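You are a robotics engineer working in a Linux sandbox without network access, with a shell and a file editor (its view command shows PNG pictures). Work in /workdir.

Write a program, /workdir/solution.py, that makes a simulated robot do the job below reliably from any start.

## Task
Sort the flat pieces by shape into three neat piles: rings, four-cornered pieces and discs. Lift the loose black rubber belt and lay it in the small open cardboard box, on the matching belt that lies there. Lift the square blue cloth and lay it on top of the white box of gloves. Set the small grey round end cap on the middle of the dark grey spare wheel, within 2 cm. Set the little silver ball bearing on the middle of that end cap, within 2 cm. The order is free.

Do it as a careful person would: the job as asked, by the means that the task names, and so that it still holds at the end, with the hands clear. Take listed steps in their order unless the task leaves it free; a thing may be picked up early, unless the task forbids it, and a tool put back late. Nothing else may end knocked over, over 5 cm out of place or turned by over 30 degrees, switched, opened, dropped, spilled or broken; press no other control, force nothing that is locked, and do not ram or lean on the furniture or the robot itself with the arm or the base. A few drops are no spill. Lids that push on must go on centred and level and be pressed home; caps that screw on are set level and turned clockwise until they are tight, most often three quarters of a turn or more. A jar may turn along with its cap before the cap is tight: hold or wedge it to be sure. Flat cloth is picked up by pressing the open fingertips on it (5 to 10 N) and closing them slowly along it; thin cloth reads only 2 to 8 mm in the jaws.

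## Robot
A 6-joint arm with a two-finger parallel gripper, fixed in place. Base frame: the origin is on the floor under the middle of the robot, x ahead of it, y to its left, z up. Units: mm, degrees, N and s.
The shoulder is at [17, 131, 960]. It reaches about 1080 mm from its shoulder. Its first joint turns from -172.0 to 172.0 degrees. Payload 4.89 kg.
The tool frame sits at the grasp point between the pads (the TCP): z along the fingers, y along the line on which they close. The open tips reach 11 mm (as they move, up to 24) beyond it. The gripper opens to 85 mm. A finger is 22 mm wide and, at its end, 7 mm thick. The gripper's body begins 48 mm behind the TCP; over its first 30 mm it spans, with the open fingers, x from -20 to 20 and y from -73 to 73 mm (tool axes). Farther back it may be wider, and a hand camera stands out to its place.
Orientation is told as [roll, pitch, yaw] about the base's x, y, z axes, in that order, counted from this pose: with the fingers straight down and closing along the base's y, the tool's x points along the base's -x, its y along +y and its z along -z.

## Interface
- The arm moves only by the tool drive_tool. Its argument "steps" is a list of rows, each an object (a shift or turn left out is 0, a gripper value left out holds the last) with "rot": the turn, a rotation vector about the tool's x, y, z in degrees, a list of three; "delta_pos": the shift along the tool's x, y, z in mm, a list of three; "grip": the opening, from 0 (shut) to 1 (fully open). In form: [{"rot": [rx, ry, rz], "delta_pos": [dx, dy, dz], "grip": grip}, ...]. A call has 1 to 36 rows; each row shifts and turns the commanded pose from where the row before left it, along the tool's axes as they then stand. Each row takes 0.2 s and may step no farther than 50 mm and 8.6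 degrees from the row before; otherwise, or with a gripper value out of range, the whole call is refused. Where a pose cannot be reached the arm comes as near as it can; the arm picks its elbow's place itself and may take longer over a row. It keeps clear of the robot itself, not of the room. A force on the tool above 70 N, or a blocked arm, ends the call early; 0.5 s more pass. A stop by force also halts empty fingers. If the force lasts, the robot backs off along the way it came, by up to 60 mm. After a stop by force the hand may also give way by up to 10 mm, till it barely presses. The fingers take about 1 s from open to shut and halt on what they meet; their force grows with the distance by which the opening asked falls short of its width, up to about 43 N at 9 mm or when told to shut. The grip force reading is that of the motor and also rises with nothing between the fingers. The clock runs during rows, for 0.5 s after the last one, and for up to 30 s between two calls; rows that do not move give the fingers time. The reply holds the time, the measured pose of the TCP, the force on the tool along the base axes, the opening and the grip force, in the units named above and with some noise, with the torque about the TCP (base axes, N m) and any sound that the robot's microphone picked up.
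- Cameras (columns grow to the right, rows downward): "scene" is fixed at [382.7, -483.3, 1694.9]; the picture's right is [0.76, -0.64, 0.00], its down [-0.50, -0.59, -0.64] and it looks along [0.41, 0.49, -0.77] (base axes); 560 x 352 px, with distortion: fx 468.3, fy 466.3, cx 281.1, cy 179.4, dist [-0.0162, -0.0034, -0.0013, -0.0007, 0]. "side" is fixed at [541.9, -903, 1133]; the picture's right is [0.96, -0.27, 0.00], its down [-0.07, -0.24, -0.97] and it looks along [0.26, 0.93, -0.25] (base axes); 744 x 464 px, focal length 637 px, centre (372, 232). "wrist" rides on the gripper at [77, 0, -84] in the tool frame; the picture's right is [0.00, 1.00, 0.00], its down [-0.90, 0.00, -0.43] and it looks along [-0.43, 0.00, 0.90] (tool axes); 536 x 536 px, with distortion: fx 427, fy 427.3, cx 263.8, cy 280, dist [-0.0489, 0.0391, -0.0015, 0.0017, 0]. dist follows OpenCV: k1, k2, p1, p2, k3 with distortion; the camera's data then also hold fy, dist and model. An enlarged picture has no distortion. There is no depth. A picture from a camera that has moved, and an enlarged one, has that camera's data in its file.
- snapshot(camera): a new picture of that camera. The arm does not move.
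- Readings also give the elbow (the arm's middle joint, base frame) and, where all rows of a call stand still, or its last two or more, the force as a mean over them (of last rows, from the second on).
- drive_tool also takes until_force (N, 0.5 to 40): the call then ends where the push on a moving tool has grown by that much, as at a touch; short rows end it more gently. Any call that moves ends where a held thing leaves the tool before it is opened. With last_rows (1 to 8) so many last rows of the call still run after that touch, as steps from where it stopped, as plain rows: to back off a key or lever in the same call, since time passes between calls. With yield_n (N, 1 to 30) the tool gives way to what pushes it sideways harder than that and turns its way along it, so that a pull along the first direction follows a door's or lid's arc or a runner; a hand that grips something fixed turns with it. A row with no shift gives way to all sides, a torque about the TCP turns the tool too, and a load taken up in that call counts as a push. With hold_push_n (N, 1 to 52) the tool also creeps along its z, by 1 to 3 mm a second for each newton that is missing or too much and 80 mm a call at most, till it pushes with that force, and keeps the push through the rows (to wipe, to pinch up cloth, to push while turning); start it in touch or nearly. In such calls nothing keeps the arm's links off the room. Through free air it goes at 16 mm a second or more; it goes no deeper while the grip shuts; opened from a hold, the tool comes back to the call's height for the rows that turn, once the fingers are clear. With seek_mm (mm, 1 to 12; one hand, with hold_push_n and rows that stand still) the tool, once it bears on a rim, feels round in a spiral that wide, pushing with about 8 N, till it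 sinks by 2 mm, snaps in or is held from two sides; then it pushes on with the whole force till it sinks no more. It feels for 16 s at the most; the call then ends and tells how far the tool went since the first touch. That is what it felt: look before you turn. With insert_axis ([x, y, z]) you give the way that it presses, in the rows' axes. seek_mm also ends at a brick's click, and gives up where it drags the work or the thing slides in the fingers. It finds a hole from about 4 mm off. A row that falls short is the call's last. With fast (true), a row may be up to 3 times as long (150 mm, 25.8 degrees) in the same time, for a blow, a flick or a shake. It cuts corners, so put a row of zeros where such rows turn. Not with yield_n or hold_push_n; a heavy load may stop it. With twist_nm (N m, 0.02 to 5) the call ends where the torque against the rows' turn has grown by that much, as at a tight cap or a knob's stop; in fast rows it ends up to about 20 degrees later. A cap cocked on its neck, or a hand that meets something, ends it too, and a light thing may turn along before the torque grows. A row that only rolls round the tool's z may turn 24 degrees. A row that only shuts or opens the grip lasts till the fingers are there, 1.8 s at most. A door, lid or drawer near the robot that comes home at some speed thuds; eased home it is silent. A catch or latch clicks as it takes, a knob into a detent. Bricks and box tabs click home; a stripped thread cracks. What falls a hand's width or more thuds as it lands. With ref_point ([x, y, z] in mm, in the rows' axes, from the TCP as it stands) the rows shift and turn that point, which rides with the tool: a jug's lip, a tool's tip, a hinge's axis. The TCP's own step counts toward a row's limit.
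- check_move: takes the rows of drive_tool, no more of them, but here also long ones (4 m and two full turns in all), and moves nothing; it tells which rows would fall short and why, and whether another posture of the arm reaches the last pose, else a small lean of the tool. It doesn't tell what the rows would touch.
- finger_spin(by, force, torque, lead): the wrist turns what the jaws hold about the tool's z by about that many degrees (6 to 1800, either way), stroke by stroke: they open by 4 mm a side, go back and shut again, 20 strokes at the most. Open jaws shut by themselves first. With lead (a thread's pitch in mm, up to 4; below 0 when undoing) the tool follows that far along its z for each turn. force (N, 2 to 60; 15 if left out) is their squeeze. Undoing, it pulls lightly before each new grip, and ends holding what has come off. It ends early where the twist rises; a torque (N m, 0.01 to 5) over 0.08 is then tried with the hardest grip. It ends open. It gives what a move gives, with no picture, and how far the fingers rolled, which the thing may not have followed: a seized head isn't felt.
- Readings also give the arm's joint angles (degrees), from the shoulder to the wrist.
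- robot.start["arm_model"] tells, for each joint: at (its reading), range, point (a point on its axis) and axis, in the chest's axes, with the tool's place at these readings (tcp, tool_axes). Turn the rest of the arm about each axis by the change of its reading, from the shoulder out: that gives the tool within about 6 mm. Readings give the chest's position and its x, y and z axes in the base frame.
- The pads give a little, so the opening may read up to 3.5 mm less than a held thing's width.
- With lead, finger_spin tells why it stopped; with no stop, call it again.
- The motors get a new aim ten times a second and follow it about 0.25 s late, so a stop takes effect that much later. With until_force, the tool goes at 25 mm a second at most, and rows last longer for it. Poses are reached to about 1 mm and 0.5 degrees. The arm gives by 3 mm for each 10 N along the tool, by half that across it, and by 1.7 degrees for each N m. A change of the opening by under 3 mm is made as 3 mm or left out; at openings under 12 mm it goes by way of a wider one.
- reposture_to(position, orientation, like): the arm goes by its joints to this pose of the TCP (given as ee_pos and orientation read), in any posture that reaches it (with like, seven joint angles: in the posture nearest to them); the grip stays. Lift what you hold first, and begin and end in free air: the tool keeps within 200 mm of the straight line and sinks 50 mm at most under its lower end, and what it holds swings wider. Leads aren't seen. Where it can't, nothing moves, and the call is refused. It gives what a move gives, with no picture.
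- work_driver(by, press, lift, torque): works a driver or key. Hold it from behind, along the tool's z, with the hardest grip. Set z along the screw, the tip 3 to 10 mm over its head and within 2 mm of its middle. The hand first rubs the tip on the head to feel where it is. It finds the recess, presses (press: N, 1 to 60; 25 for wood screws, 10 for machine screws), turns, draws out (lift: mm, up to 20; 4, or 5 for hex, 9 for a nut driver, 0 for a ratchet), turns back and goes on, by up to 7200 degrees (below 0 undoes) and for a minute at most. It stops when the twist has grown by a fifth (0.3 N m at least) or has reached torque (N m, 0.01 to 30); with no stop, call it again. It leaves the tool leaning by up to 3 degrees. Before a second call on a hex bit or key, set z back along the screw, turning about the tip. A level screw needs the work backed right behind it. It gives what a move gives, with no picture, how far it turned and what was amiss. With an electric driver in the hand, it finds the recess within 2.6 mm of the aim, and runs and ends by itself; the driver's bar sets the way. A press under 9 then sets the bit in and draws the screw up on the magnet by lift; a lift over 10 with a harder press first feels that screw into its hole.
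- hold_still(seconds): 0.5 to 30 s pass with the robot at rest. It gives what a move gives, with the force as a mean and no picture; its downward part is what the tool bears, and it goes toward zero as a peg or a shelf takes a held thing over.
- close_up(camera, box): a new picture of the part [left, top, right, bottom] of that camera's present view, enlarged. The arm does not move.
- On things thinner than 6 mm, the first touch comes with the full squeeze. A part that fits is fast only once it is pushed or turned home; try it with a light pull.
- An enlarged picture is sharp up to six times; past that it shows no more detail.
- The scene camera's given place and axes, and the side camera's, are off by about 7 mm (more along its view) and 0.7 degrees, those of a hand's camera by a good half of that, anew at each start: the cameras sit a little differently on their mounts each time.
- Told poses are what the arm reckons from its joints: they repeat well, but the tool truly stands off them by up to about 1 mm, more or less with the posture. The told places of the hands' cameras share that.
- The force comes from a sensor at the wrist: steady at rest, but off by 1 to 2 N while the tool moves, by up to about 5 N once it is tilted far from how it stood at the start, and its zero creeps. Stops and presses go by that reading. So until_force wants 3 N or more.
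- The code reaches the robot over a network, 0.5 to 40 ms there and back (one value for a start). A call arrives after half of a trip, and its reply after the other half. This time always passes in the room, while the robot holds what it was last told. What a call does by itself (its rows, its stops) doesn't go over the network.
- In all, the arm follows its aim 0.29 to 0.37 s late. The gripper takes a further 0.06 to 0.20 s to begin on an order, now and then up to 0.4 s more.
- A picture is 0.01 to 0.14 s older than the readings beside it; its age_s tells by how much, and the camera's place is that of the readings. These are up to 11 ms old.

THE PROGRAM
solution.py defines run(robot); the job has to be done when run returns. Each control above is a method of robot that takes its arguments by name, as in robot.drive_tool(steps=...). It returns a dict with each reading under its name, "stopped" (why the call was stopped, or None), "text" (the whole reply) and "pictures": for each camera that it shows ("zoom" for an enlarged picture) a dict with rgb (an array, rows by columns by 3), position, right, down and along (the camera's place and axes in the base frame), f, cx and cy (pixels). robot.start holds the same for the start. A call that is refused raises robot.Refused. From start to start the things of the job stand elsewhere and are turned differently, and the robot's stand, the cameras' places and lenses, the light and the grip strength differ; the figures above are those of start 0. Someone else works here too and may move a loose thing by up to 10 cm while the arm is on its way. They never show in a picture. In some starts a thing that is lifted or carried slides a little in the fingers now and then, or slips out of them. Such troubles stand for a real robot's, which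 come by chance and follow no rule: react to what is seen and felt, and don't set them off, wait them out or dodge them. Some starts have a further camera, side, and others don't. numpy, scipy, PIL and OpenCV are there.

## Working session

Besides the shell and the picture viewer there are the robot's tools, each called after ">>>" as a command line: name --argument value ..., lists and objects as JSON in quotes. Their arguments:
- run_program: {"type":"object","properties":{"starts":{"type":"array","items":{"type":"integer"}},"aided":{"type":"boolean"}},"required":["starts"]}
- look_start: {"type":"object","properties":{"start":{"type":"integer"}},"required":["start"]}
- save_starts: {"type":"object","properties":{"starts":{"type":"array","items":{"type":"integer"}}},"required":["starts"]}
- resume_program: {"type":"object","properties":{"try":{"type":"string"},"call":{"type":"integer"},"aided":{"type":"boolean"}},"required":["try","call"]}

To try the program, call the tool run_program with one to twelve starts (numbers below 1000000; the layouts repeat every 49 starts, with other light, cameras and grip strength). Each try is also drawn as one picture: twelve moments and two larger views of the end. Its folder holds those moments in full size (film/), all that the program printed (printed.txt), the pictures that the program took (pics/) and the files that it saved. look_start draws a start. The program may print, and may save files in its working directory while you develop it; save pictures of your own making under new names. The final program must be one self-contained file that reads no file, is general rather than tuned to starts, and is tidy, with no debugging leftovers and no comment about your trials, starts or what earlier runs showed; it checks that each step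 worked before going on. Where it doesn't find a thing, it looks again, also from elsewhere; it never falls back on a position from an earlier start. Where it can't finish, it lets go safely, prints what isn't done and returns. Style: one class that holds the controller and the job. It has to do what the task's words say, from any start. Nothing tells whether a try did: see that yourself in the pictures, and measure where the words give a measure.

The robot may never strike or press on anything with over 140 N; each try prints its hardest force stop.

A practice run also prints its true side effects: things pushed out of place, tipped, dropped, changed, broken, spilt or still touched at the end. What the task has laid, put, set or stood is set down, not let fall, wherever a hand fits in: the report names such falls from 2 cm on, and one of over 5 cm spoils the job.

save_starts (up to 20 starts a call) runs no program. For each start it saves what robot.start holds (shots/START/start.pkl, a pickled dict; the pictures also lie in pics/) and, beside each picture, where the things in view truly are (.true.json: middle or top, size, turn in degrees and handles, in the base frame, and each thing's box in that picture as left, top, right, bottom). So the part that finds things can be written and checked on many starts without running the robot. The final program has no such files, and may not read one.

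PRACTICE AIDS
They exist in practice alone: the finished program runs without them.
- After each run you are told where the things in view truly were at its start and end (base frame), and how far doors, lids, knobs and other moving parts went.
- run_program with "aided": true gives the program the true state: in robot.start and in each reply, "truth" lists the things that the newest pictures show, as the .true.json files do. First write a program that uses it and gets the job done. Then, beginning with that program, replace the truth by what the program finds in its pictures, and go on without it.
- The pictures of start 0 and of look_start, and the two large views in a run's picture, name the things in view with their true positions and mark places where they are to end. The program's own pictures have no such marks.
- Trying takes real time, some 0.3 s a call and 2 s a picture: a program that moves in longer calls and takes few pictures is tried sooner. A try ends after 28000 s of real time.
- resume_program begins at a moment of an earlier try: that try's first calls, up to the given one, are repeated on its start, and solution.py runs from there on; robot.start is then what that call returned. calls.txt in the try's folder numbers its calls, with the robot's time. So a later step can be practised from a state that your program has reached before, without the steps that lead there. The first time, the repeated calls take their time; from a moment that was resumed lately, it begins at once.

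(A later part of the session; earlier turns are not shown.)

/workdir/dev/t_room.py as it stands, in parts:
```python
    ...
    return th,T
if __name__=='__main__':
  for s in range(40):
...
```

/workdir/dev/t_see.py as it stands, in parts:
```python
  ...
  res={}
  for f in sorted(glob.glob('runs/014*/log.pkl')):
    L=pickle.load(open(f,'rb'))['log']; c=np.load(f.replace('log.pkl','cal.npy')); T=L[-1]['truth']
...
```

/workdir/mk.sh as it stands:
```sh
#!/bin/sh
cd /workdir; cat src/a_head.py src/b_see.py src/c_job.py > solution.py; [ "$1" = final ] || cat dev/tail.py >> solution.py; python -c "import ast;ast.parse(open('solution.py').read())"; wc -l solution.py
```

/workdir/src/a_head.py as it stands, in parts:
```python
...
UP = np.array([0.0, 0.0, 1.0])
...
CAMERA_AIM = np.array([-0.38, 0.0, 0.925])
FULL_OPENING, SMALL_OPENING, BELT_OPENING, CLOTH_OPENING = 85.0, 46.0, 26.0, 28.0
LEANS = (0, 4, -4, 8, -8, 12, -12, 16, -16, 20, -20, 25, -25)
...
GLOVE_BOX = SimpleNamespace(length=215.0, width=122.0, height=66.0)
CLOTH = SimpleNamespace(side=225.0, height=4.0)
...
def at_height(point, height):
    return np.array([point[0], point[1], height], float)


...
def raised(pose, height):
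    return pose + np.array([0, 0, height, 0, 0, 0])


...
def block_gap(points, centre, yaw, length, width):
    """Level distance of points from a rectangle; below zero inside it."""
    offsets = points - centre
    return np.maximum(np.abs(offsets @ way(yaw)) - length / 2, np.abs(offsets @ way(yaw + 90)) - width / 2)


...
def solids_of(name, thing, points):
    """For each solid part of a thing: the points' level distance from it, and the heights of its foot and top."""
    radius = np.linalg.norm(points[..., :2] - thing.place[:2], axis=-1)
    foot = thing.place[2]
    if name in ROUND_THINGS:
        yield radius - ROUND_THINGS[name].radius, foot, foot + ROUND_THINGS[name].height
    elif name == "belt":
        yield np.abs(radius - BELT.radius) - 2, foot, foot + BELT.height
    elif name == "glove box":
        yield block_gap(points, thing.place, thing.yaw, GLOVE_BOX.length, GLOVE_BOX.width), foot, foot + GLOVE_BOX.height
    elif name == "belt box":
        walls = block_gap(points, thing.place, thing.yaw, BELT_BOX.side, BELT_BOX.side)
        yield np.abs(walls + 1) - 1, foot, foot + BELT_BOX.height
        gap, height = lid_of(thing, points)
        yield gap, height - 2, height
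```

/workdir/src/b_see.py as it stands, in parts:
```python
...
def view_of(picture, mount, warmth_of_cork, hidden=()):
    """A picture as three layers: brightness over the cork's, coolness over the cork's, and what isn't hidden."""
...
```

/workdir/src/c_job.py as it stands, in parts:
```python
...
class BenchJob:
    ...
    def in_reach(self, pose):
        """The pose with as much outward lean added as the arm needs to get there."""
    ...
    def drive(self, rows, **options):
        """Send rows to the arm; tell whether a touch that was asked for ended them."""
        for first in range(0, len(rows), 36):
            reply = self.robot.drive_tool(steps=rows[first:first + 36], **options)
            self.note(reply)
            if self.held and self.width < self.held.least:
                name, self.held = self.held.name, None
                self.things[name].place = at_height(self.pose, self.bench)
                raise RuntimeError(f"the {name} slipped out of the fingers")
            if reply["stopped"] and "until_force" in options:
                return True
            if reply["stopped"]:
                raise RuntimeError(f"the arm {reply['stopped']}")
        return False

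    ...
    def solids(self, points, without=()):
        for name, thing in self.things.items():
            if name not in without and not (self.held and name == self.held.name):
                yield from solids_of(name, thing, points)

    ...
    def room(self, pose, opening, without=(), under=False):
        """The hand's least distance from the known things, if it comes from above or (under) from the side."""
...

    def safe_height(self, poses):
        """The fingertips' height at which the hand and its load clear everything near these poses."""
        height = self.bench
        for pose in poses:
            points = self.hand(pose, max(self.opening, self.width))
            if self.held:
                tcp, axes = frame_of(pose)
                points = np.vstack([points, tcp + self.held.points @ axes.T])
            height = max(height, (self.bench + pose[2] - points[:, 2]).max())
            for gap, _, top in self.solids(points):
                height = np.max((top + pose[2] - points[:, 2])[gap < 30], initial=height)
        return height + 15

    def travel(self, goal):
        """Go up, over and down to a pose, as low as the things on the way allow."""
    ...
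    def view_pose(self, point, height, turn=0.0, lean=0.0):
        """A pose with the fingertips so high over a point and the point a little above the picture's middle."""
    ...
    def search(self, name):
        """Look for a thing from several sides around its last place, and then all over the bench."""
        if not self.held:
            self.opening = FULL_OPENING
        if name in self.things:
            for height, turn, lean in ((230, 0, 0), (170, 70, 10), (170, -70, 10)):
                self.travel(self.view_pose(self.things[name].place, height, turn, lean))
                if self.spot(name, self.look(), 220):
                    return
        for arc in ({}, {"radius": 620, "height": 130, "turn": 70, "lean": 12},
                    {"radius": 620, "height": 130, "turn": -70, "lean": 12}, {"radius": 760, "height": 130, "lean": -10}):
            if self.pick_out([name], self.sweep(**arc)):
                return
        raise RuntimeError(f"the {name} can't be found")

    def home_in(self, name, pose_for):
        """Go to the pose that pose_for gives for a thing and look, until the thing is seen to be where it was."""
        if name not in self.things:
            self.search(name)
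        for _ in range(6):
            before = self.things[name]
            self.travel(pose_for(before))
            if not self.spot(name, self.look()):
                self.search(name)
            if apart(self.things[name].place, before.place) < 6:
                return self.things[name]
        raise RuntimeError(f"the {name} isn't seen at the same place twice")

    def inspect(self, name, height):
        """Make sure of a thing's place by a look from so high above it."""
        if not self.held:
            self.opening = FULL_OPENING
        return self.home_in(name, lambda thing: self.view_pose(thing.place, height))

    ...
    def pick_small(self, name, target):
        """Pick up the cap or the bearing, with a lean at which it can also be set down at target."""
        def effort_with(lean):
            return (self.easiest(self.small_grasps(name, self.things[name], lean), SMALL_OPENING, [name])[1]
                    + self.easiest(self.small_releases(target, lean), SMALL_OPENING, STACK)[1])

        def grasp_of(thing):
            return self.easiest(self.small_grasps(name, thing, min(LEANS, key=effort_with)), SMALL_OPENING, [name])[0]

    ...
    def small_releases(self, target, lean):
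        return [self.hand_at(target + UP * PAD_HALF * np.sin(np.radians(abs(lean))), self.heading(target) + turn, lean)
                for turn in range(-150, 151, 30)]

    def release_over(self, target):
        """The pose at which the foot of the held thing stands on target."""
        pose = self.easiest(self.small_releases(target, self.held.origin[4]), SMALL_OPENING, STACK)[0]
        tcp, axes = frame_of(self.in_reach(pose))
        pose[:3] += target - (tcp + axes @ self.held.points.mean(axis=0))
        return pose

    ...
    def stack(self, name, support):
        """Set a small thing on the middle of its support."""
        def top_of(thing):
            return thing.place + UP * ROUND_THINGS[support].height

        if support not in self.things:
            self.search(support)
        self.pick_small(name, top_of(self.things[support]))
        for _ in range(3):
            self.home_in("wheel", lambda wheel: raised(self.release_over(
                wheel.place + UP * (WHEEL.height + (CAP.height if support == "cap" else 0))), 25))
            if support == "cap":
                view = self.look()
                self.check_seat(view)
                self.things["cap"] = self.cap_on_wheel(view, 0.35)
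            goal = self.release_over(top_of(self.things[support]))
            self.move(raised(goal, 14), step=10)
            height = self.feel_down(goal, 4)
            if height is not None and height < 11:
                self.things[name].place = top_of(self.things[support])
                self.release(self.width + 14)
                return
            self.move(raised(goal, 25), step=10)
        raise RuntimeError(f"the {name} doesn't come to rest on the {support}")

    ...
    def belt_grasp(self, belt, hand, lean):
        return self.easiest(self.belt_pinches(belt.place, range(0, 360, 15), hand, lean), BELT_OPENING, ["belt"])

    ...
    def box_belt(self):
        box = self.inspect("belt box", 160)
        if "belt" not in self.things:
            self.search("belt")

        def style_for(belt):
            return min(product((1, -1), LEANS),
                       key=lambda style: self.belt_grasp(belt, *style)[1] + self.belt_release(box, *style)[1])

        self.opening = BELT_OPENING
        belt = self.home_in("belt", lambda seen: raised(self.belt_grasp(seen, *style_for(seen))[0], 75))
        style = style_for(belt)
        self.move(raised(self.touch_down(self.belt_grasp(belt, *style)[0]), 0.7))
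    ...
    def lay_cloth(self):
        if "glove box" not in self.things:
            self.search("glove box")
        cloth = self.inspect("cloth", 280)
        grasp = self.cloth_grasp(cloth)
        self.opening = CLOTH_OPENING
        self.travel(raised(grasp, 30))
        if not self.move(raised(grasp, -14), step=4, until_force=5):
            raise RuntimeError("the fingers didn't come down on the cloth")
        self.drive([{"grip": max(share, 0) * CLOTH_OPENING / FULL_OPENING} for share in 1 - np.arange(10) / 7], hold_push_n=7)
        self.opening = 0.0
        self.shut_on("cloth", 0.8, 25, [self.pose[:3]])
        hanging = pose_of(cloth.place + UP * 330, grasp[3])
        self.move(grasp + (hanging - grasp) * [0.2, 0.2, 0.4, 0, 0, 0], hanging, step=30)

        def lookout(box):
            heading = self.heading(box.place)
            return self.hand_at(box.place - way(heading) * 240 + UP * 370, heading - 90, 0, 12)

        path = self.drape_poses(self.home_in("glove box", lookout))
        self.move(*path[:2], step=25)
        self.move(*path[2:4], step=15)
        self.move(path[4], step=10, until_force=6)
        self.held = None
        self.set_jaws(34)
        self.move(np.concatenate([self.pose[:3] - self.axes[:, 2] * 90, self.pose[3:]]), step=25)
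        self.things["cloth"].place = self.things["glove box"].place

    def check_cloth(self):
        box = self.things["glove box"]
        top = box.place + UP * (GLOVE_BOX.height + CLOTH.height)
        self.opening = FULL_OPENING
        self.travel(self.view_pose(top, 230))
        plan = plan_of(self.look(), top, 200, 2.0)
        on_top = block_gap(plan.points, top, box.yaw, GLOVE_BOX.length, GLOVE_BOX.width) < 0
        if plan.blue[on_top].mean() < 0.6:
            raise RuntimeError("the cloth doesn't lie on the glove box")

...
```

```bash
cd /workdir; cut -c1-230 runs/015_start1/trace.txt | sed -n '18,175p'
```

```text
pick_out {'belt box': ([784.0, 358.0, 781.0], 292, 0.73), 'glove box': ([967.0, -201.0, 781.0], 176, 0.73), 'wheel': ([970.0, 139.0, 781.0], 0, 1.0), 'belt': ([927.0, 400.0, 781.0], 0, 0.97), 'cap': ([729.0, 54.0, 781.0], 6, 0.95)
>> box_belt
    39.5 drive 10  -> [753.2, 342.7, 939.4, 26.4, -0.2, -0.4] w 85.2 F [-0.1, 0.2, 0.5]  
    39.5 picture #8
         sight belt box [782.8, 357.6, 780.5] yaw 292 score 0.81
    41.7 drive 5  -> [888.7, 437.9, 857.8, 45.3, 9.0, -0.5] w 26.0 F [-0.1, -0.1, -0.4]  
    41.7 picture #9
         sight belt [923.3, 400.5, 780.5] yaw 0 score 0.88
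    43.0 drive 1  -> [885.8, 438.3, 817.5, 44.7, 8.3, 0.1] w 26.0 F [0.1, 0.0, 0.4]  
    44.9 drive 6 {'until_force': 3.5} -> [886.1, 437.9, 789.5, 45.2, 7.9, -0.2] w 26.0 F [-0.1, 0.0, 0.1]  
    47.2 drive 11 {'until_force': 3.5} -> [885.2, 438.0, 782.4, 44.8, 7.8, 0.1] w 26.0 F [0.2, -0.1, 1.1] stopped in row 9: the force on the tool changed by as much as was asked; the commanded pose now lies on the row's line, as f
    48.1 drive 1  -> [885.0, 439.2, 783.4, 44.8, 7.8, 0.2] w 26.0 F [0.2, 0.0, 0.4]  
    49.4 drive 1  -> [885.8, 439.0, 784.4, 44.9, 8.2, -0.1] w 1.9 F [-0.1, 0.0, 0.5]  
    50.5 drive 2  -> [885.7, 439.0, 798.4, 44.9, 8.2, -0.1] w 1.9 F [-0.1, 0.4, -0.4]  
    53.2 drive 10  -> [766.8, 364.1, 909.0, 67.0, 7.9, 0.5] w 1.9 F [-0.2, 0.1, 0.6]  
    53.2 picture #10
         sight belt box [781.8, 358.6, 780.5] yaw 292 score 0.68
    54.8 drive 3  -> [764.6, 365.7, 854.0, 67.1, 8.3, -0.1] w 1.9 F [0.1, -0.1, 0.4]  
    57.5 drive 8 {'until_force': 8} -> [737.6, 377.4, 813.7, 67.0, 7.9, -0.4] w 1.9 F [0.3, -0.1, 0.5]  
    58.6 drive 2 {'until_force': 3.5} -> [732.3, 378.9, 807.6, 67.1, 7.8, 0.2] w 1.9 F [-0.1, 0.0, 0.3]  
    60.7 drive 8 {'until_force': 3.5} -> [732.7, 379.6, 800.9, 67.0, 8.1, 0.3] w 1.9 F [0.0, 0.4, 1.1] stopped in row 8: the force on the tool changed by as much as was asked; the commanded pose now lies on the row's line, as far 
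    62.5 drive 1  -> [732.7, 379.6, 800.8, 67.0, 8.1, 0.3] w 10.8 F [-0.2, 0.4, 0.1]  
    63.8 drive 3  -> [732.4, 379.5, 846.1, 67.0, 8.1, 0.3] w 10.8 F [0.0, 0.1, 0.0]  
>> check_belt
    65.9 drive 7  -> [758.5, 347.6, 921.0, 26.4, -0.0, -0.3] w 85.2 F [0.3, 0.5, -0.1]  
    65.9 picture #11
         sight belt box [782.5, 357.0, 780.5] yaw 292 score 0.83
>> set_cap
    68.7 drive 9  -> [729.8, 54.3, 821.2, 6.2, 7.9, 0.2] w 46.5 F [-0.5, 0.3, 0.3]  
    68.7 picture #12
         sight cap [730.1, 54.4, 780.5] yaw 4 score 0.95
    69.8 drive 1  -> [730.0, 55.0, 817.0, 3.7, 8.0, 0.1] w 46.5 F [-0.8, 0.1, -0.1]  
    71.7 drive 6 {'until_force': 3.5} -> [730.5, 54.0, 789.5, 4.1, 8.3, -0.2] w 46.5 F [-0.6, 0.4, 0.5]  
    74.2 drive 13 {'until_force': 3.5} -> [730.7, 53.8, 779.9, 4.1, 8.2, -0.1] w 46.5 F [-0.3, -0.1, 1.1] stopped in row 10: the force on the tool changed by as much as was asked; the commanded pose now lies on the row's line, as 
    75.2 drive 1  -> [729.8, 54.8, 786.9, 4.1, 7.8, -0.1] w 46.5 F [-0.4, 0.1, -0.1]  
    76.8 drive 1  -> [729.9, 54.8, 787.0, 4.1, 7.8, -0.1] w 13.9 F [-0.5, 0.1, -0.4]  
    78.0 drive 2  -> [729.0, 54.8, 806.8, 4.1, 7.7, -0.1] w 13.9 F [-0.1, -0.4, 0.1]  
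    81.2 drive 12  -> [970.5, 139.4, 835.6, 8.3, 7.9, 0.3] w 13.9 F [-0.7, -0.3, -0.2]  
    81.2 picture #13
         sight wheel [969.1, 140.3, 780.5] yaw 0 score 0.77
    82.3 drive 2  -> [969.0, 139.9, 823.9, 8.9, 8.0, -0.1] w 13.9 F [0.0, 0.4, 0.1]  
    83.4 drive 2 {'until_force': 3.5} -> [968.5, 141.1, 818.0, 8.9, 7.5, -0.1] w 13.9 F [0.0, -0.1, 0.3]  
    85.8 drive 9 {'until_force': 3.5} -> [969.7, 140.1, 810.4, 8.9, 7.6, -0.1] w 13.9 F [0.0, 0.2, 0.7] stopped in row 9: the force on the tool changed by as much as was asked; the commanded pose now lies on the row's line, as far
    87.2 drive 1  -> [969.8, 140.1, 810.4, 8.9, 8.1, -0.1] w 27.9 F [0.3, 0.7, 0.0]  
    88.5 drive 3  -> [969.8, 140.5, 854.9, 8.9, 8.1, -0.1] w 27.9 F [-0.5, -0.2, -0.5]  
>> check_cap
    90.0 drive 1  -> [948.4, 137.0, 890.9, 8.5, 4.0, 0.2] w 85.2 F [0.0, 0.0, -0.1]  
    90.0 picture #14
         sight wheel [968.6, 140.4, 780.5] yaw 0 score 1.00
    90.0 picture #15
>> set_bearing
    93.2 drive 10  -> [759.2, -63.8, 823.2, 0.2, 7.5, 0.1] w 46.5 F [-0.3, 0.1, 0.2]  
    93.2 picture #16
         sight bearing [759.0, -62.9, 780.5] yaw 0 score 0.94
    94.3 drive 1  -> [759.2, -62.7, 816.7, -0.2, 8.0, 0.1] w 46.5 F [-0.1, -0.2, 0.1]  
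    96.2 drive 6 {'until_force': 3.5} -> [758.4, -62.8, 790.1, -0.3, 8.0, 0.1] w 46.5 F [0.0, -0.1, 0.2]  
    98.5 drive 13 {'until_force': 3.5} -> [759.1, -63.2, 782.4, 0.3, 8.0, -0.5] w 46.5 F [-0.2, 0.0, 1.9] stopped in row 9: the force on the tool changed by as much as was asked; the commanded pose now lies on the row's line, as f
    99.4 drive 1  -> [758.8, -63.1, 784.8, -0.1, 8.3, 0.3] w 46.5 F [0.0, 0.2, 0.1]  
   100.9 drive 1  -> [758.8, -63.2, 785.0, -0.1, 8.3, 0.3] w 22.9 F [0.0, 0.2, 0.1]  
   102.0 drive 2  -> [758.5, -63.1, 805.0, -0.1, 8.3, 0.3] w 22.9 F [-0.1, 0.6, -0.1]  
   105.5 drive 14  -> [968.7, 140.1, 847.0, 8.7, 8.2, -0.3] w 0.0 F [0.3, 0.0, 0.3] stopped in row 14: the held thing left the tool; the commanded pose is now the measured one 
!! set_bearing the bearing slipped out of the fingers
>> let_go
   106.5 drive 1  -> [968.9, 140.1, 847.1, 8.8, 8.2, -0.3] w 12.1 F [-0.3, 0.2, 0.2]  
   107.8 drive 3  -> [968.6, 140.0, 891.5, 8.8, 8.3, -0.3] w 12.1 F [-0.4, 0.5, -0.2]  
>> set_bearing
   109.2 drive 2  -> [968.8, 140.3, 822.9, 15.0, 8.0, 0.2] w 45.9 F [0.0, 0.1, 0.5]  
   109.2 picture #17
         sight bearing [1004.9, 120.2, 780.5] yaw 0 score 0.35
search bearing
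   111.3 drive 6  -> [898.2, 129.6, 1010.3, 8.8, 2.0, -0.3] w 84.9 F [-0.4, 0.2, 0.5]  
   111.3 picture #18
         sight bearing [993.7, 118.3, 780.5] yaw 0 score 0.51
   114.3 drive 11  -> [947.3, 37.3, 949.6, 78.8, 18.1, 0.1] w 84.9 F [-0.5, 0.3, -0.5]  
   114.3 picture #19
         sight bearing [981.1, 120.7, 803.5] yaw 0 score 0.66
   119.1 drive 19  -> [981.8, 120.7, 846.2, -45.1, 12.3, -0.0] w 84.9 F [-0.2, 0.2, 0.1]  
   119.1 picture #20
         sight bearing [981.4, 117.0, 803.5] yaw 0 score 0.58
   120.2 drive 1  -> [982.2, 117.2, 840.9, -45.1, 11.6, -0.1] w 84.9 F [-0.6, 0.2, 0.3]  
   122.1 drive 6 {'until_force': 3.5} -> [981.3, 116.8, 813.7, -45.1, 12.3, -0.0] w 84.9 F [0.2, 0.7, 0.2]  
   126.2 drive 20 {'until_force': 3.5} -> [981.4, 116.9, 793.5, -45.1, 12.2, 0.1] w 84.9 F [-1.1, 0.4, 1.6] stopped in row 18: the force on the tool changed by as much as was asked; the commanded pose now lies on the row's line, a
   127.1 drive 1  -> [981.3, 117.1, 806.7, -45.0, 11.9, -0.3] w 84.9 F [-0.5, 0.9, -0.1]  
   129.0 drive 1  -> [981.3, 117.0, 806.5, -45.0, 11.9, -0.3] w 21.1 F [-0.4, 0.8, 0.0]  
   130.1 drive 2  -> [980.9, 116.8, 826.6, -45.0, 11.9, -0.3] w 21.1 F [-0.5, 0.5, 0.0]  
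   132.4 drive 8  -> [968.2, 139.5, 846.8, 8.7, 11.9, 0.4] w 21.1 F [-0.3, 0.3, 0.3]  
   132.4 picture #21
         sight wheel [968.2, 140.5, 780.5] yaw 0 score 0.77
   132.4 picture #22
   133.7 drive 2  -> [966.9, 141.5, 835.7, 8.9, 11.9, -0.2] w 21.1 F [-0.2, 0.6, 0.2]  
   134.8 drive 2 {'until_force': 3.5} -> [966.9, 141.3, 829.6, 8.9, 11.9, -0.2] w 21.1 F [0.0, 0.6, -0.1]  
   137.3 drive 9 {'until_force': 3.5} -> [967.1, 141.6, 821.4, 8.7, 12.0, 0.3] w 21.1 F [-0.2, 0.4, 0.9] stopped in row 9: the force on the tool changed by as much as was asked; the commanded pose now lies on the row's line, as fa
   138.4 drive 1  -> [967.1, 141.7, 821.5, 8.7, 12.0, 0.3] w 35.3 F [-0.2, 0.4, 0.1]  
   139.7 drive 3  -> [967.0, 141.7, 866.1, 8.7, 12.0, 0.3] w 35.3 F [-0.2, 0.6, 0.0]  
>> check_bearing
   141.5 drive 2  -> [947.7, 137.2, 891.0, 8.8, 4.0, -0.0] w 85.2 F [-0.4, 0.3, 0.3]  
   141.5 picture #23
         sight wheel [968.6, 140.2, 780.5] yaw 0 score 1.00
   141.5 picture #24
>> lay_cloth
   144.9 drive 12  -> [654.9, -180.0, 1061.0, -16.6, 0.1, -0.0] w 85.2 F [-0.5, 0.8, 0.0]  
   144.9 picture #25
         sight cloth [732.8, -202.5, 780.5] yaw -0 score 1.00
   147.2 drive 8  -> [809.9, -120.2, 815.0, -43.1, -0.2, 0.1] w 27.9 F [0.6, 0.8, 0.3]  
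   150.0 drive 12 {'until_force': 5} -> [810.0, -121.1, 784.2, -43.4, 0.1, -0.1] w 27.9 F [-0.1, 0.1, 2.3] stopped in row 11: the force on the tool changed by as much as was asked; the commanded pose now lies on the row's line, as
   153.1 drive 10 {'hold_push_n': 7} -> [810.9, -121.0, 784.0, -43.5, 0.3, 0.0] w 4.0 F [-0.8, 1.2, 6.6]  
   156.4 drive 13  -> [732.8, -202.2, 1108.1, -43.5, 0.0, -0.3] w 4.0 F [0.3, 0.5, -0.7]  
   158.9 drive 9  -> [733.1, -149.1, 1150.4, -102.5, -0.2, 12.2] w 3.7 F [-0.2, 0.6, -0.4]  
   158.9 picture #26
         sight glove box [967.2, -199.4, 780.5] yaw 176 score 0.86
   162.6 drive 12  -> [867.7, -284.4, 1011.1, -49.1, 1.6, 0.6] w 3.7 F [0.6, 0.9, -0.2]  
   166.1 drive 14  -> [994.6, -177.2, 924.8, -49.1, 13.1, 7.9] w 3.7 F [-0.2, 0.4, -0.2]  
   170.7 drive 10 {'until_force': 6} -> [1045.5, -131.0, 855.9, -49.0, 18.5, 11.9] w 3.7 F [-0.3, 0.5, -0.1]  
   172.0 drive 1  -> [1045.6, -130.8, 856.7, -49.0, 18.2, 12.0] w 33.5 F [0.4, 1.5, 1.8]  
   173.5 drive 4  -> [1013.0, -121.8, 939.4, -49.0, 18.2, 12.1] w 33.5 F [0.1, 0.6, -0.6]  
>> check_cloth
   175.6 drive 7  -> [879.9, -179.3, 1080.4, -12.4, 6.0, 0.2] w 85.2 F [-0.2, 1.1, -0.2]  
   175.6 picture #27
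>> check_belt
   180.0 drive 13  -> [760.5, 344.2, 919.2, 26.4, -0.2, -0.2] w 85.2 F [0.1, 0.7, 0.0]  
   180.0 picture #28
         sight belt box [782.1, 357.1, 780.5] yaw 292 score 0.85
>> check_cap
   183.5 drive 8  -> [946.9, 137.4, 890.0, 8.5, 3.8, -0.1] w 85.2 F [0.0, 1.0, 0.1]  
   183.5 picture #29
         sight wheel [968.8, 140.5, 780.5] yaw 0 score 1.00
   183.5 picture #30
>> check_bearing
   184.6 drive 1  -> [948.0, 136.6, 891.0, 9.0, 4.3, -0.1] w 85.2 F [-0.1, 0.6, -0.1]  
   184.6 picture #31
         sight wheel [968.2, 140.3, 780.5] yaw 0 score 1.00
   184.6 picture #32
>> check_cloth
   187.4 drive 10  -> [879.1, -180.2, 1079.2, -12.5, 5.6, 0.2] w 85.2 F [0.3, 0.6, -0.1]  
   187.4 picture #33
```

View /workdir/runs/015_start1/film.png

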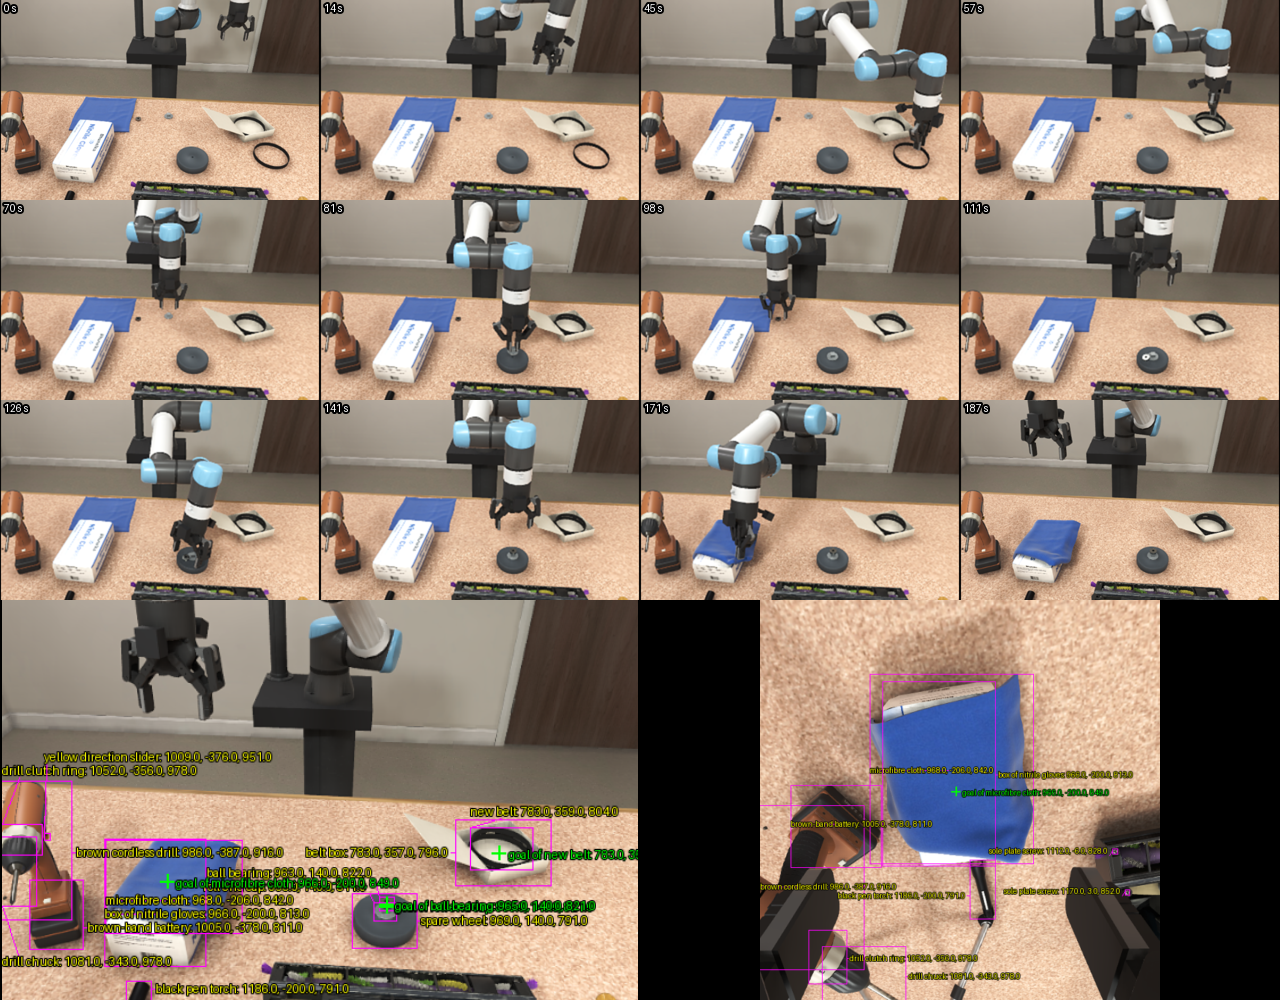

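```bash
cd /workdir; cat > dev/rp.py <<'EOF'
import pickle, glob, sys, cv2, numpy as np
exec(open('/workdir/src/a_head.py').read()); exec(open('/workdir/src/b_see.py').read())
np.set_printoptions(precision=1, suppress=True, linewidth=200)
def load(run):
    run=glob.glob(f'/workdir/runs/{run}')[0]
    D=pickle.load(open(run+'/log.pkl','rb'))
    files=[f for f in sorted(glob.glob(run+'/pics/*_wrist.png')) if '/000_' not in f]
    for e,f in zip(D['log'],files): e['file']=f
    D['dir']=run
    return D
def rgb(e): return cv2.imread(e['file'])[...,::-1].copy()
def view(D,k):
    e=D['log'][k]; return view_of(dict(e['pic'],rgb=rgb(e)),D['mount'],D['cork'],e['fingers'])
def truth(D,k,name):
    for o in D['log'][k]['truth'] or []:
        if o['name']==name: return o
def sheet(items,out,cols=5,scale=0.6):
    ims=[]
    for D,k in items:
        im=cv2.resize(cv2.imread(D['log'][k]['file']),None,fx=scale,fy=scale,interpolation=cv2.INTER_AREA)
        cv2.putText(im,D['dir'].split('/')[-1]+f' #{k}',(3,14),0,.45,(0,255,255)); ims.append(im)
    while len(ims)%cols: ims.append(ims[0]*0)
    cv2.imwrite(out,np.vstack([np.hstack(ims[k:k+cols]) for k in range(0,len(ims),cols)]))
if __name__=='__main__':
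    items=[]
    for a in sys.argv[1:]:
        r,ks=a.split(':'); D=load(r); items+=[(D,int(k)) for k in ks.split(',')]
    sheet(items,'/workdir/v/m1.png',min(5,len(items)))
EOF
python - <<'EOF'
exec(open('/workdir/dev/rp.py').read().split("if __name__")[0])
D=load('015_start1')
for k in range(12,25): print(k,[ (truth(D,k,n) or {}).get('centre') for n in ('roll end cap','ball bearing','spare wheel')], D['log'][k]['pose'])
EOF
python dev/rp.py 015_start1:9,10,11,16,17,20,22,24,26,27
```

```text
12 [[729.0, 54.0, 788.0], [759.0, -63.0, 783.0], [969.0, 140.0, 791.0]] [729.8  54.3 821.2   6.2   7.9   0.2]
13 [[969.0, 138.0, 836.0], [759.0, -63.0, 783.0], [969.0, 140.0, 791.0]] [970.5 139.4 835.6   8.3   7.9   0.3]
14 [[968.0, 139.0, 811.0], [759.0, -63.0, 783.0], [969.0, 140.0, 791.0]] [948.4 137.  890.9   8.5   4.    0.2]
15 [[968.0, 139.0, 811.0], [759.0, -63.0, 783.0], [969.0, 140.0, 791.0]] [948.4 137.  890.9   8.5   4.    0.2]
16 [[968.0, 139.0, 811.0], [759.0, -63.0, 783.0], [969.0, 140.0, 791.0]] [759.2 -63.8 823.2   0.2   7.5   0.1]
17 [[968.0, 140.0, 811.0], [979.0, 119.0, 809.0], [969.0, 140.0, 791.0]] [968.8 140.3 822.9  15.    8.    0.2]
18 [[968.0, 140.0, 811.0], [979.0, 119.0, 809.0], [969.0, 140.0, 791.0]] [ 898.2  129.6 1010.3    8.8    2.    -0.3]
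19 [[968.0, 140.0, 811.0], [979.0, 119.0, 809.0], [969.0, 140.0, 791.0]] [947.3  37.3 949.6  78.8  18.1   0.1]
20 [[968.0, 140.0, 811.0], [979.0, 119.0, 809.0], [969.0, 140.0, 791.0]] [981.8 120.7 846.2 -45.1  12.3  -0. ]
21 [[965.0, 140.0, 810.0], [964.0, 138.0, 849.0], [969.0, 140.0, 791.0]] [968.2 139.5 846.8   8.7  11.9   0.4]
22 [[965.0, 140.0, 810.0], [964.0, 138.0, 849.0], [969.0, 140.0, 791.0]] [968.2 139.5 846.8   8.7  11.9   0.4]
23 [[965.0, 140.0, 811.0], [963.0, 140.0, 822.0], [969.0, 140.0, 791.0]] [947.7 137.2 891.    8.8   4.   -0. ]
24 [[965.0, 140.0, 811.0], [963.0, 140.0, 822.0], [969.0, 140.0, 791.0]] [947.7 137.2 891.    8.8   4.   -0. ]
```

View /workdir/v/m1.png

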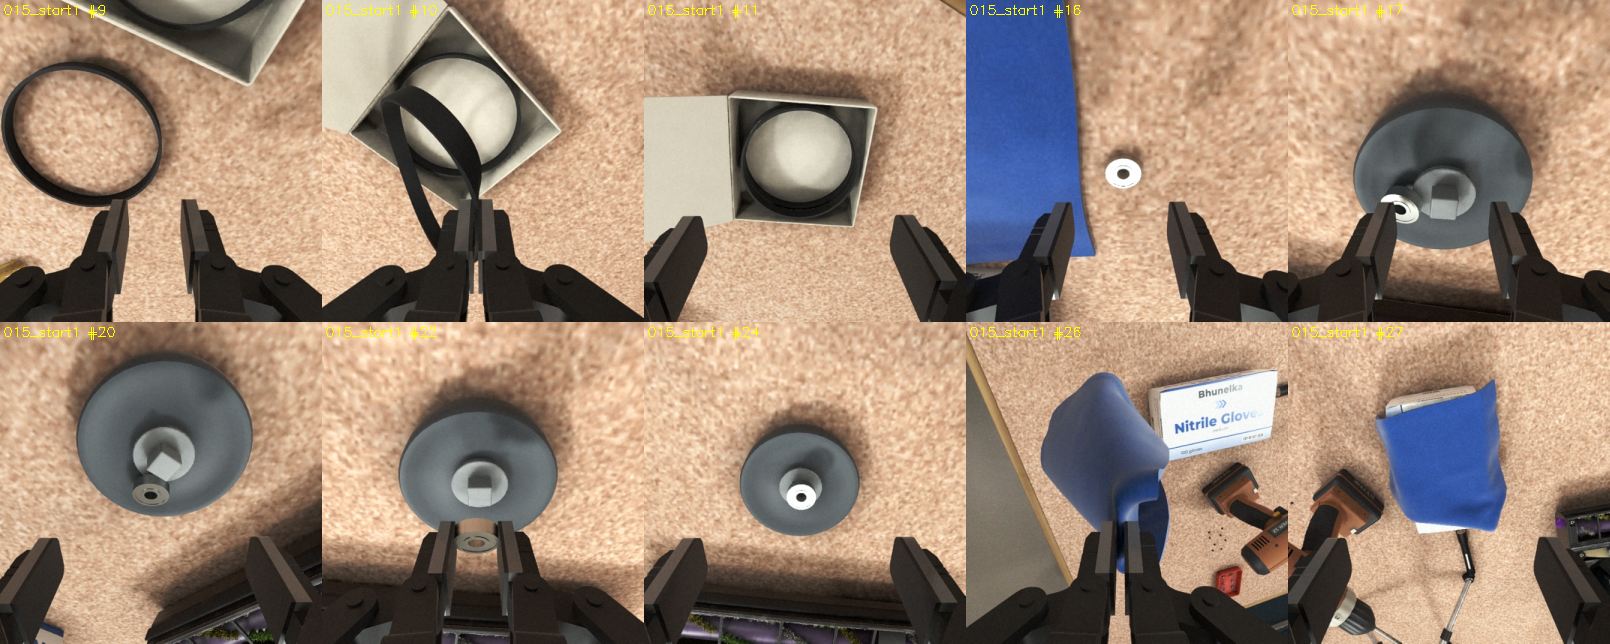

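```bash
cd /workdir; python - <<'EOF'
import re
def sub(f,a,b,n=1):
    s=open(f).read(); assert s.count(a)>=1,(f,a); assert n!=1 or s.count(a)==1,(s.count(a),a); open(f,'w').write(s.replace(a,b))
A,C='src/a_head.py','src/c_job.py'
sub(A,'''    elif name == "glove box":''','''    elif name == "cloth":
        yield block_gap(points, thing.place, thing.yaw, CLOTH.side, CLOTH.side), foot, foot + CLOTH.height
    elif name == "glove box":''')
sub(A,'FULL_OPENING, SMALL_OPENING, BELT_OPENING, CLOTH_OPENING = 85.0, 46.0, 26.0, 28.0','FULL_OPENING = 85.0\nOPENINGS = {"cap": 47.0, "bearing": 36.0, "belt": 26.0, "cloth": 28.0}')
s=open(C).read()
s=s.replace('BELT_OPENING','OPENINGS["belt"]').replace('CLOTH_OPENING','OPENINGS["cloth"]')
s=s.replace('self.small_releases(target, lean), SMALL_OPENING','self.small_releases(target, lean), OPENINGS["bearing"]').replace('self.held.origin[4]), SMALL_OPENING','self.held.origin[4]), OPENINGS["bearing"]')
s=s.replace('SMALL_OPENING','OPENINGS[name]')
open(C,'w').write(s)
sub(C,'''                self.things[name].place = at_height(self.pose, self.bench)
''','''                self.things[name].place, self.things[name].score = at_height(self.pose, self.bench), 0.0
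''')
sub(C,'''            if name not in without and not (self.held and name == self.held.name):''','''            if thing.score and name not in without and not (self.held and name == self.held.name):''')
sub(C,'''    def home_in(self, name, pose_for):
        """Go to the pose that pose_for gives for a thing and look, until the thing is seen to be where it was."""
        if name not in self.things:
            self.search(name)
        for _ in range(6):
            before = self.things[name]
            self.travel(pose_for(before))
''','''    def known(self, name):
        """A thing as last seen; it is looked for first if it hasn't been seen since it slipped, or not at all."""
        if name not in self.things or not self.things[name].score:
            self.search(name)
        return self.things[name]

    def home_in(self, name, pose_for, opening=FULL_OPENING):
        """Go to the pose that pose_for gives for a thing and look, until the thing is seen to be where it was."""
        for _ in range(6):
            before = self.known(name)
            if not self.held:
                self.opening = opening
            self.travel(self.above_things(pose_for(before)))
''')
sub(C,'''        if not self.held:
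            self.opening = FULL_OPENING
        return self.home_in''','''        return self.home_in''')
sub(C,'self.travel(self.view_pose(self.things[name].place, height, turn, lean))','self.travel(self.above_things(self.view_pose(self.things[name].place, height, turn, lean)))')
sub(C,'''    def safe_height(self, poses):''','''    def above_things(self, pose):
        """The pose, raised until the hand is clear of the known things."""
        while self.room(self.in_reach(pose), max(self.opening, self.width)) < 3:
            pose = raised(pose, 10)
        return pose

    def safe_height(self, poses):''')
sub(C,'''        if name not in self.things:
            self.search(name)
        if self.room(grasp_of(self.things[name])''','''        if self.room(grasp_of(self.known(name))''')
sub(C,'''        self.opening = OPENINGS[name]
        thing = self.home_in(name, lambda seen: raised(grasp_of(seen), 40))''','''        thing = self.home_in(name, lambda seen: raised(grasp_of(seen), 40), OPENINGS[name])''')
sub(C,'''        if support not in self.things:
            self.search(support)
        self.pick_small(name, top_of(self.things[support]))''','''        self.pick_small(name, top_of(self.known(support)))''')
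sub(C,'''        if "belt" not in self.things:
            self.search("belt")
''','')
sub(C,'''        self.opening = OPENINGS["belt"]
        belt = self.home_in("belt", lambda seen: raised(self.belt_grasp(seen, *style_for(seen))[0], 75))''','''        belt = self.home_in("belt", lambda seen: raised(self.belt_grasp(seen, *style_for(seen))[0], 85), OPENINGS["belt"])''')
sub(C,'''        if "glove box" not in self.things:
            self.search("glove box")
''','''        self.known("glove box")
''')
sub(C,'OPENINGS["cloth"], [])[0]','OPENINGS["cloth"], ["cloth"])[0]')
sub(C,'''        self.things["cloth"].place = self.things["glove box"].place
''','''        box = self.things["glove box"]
        self.things["cloth"].place, self.things["cloth"].yaw = box.place + UP * GLOVE_BOX.height, box.yaw
''')
EOF
./mk.sh
```

```text
1053 solution.py
```

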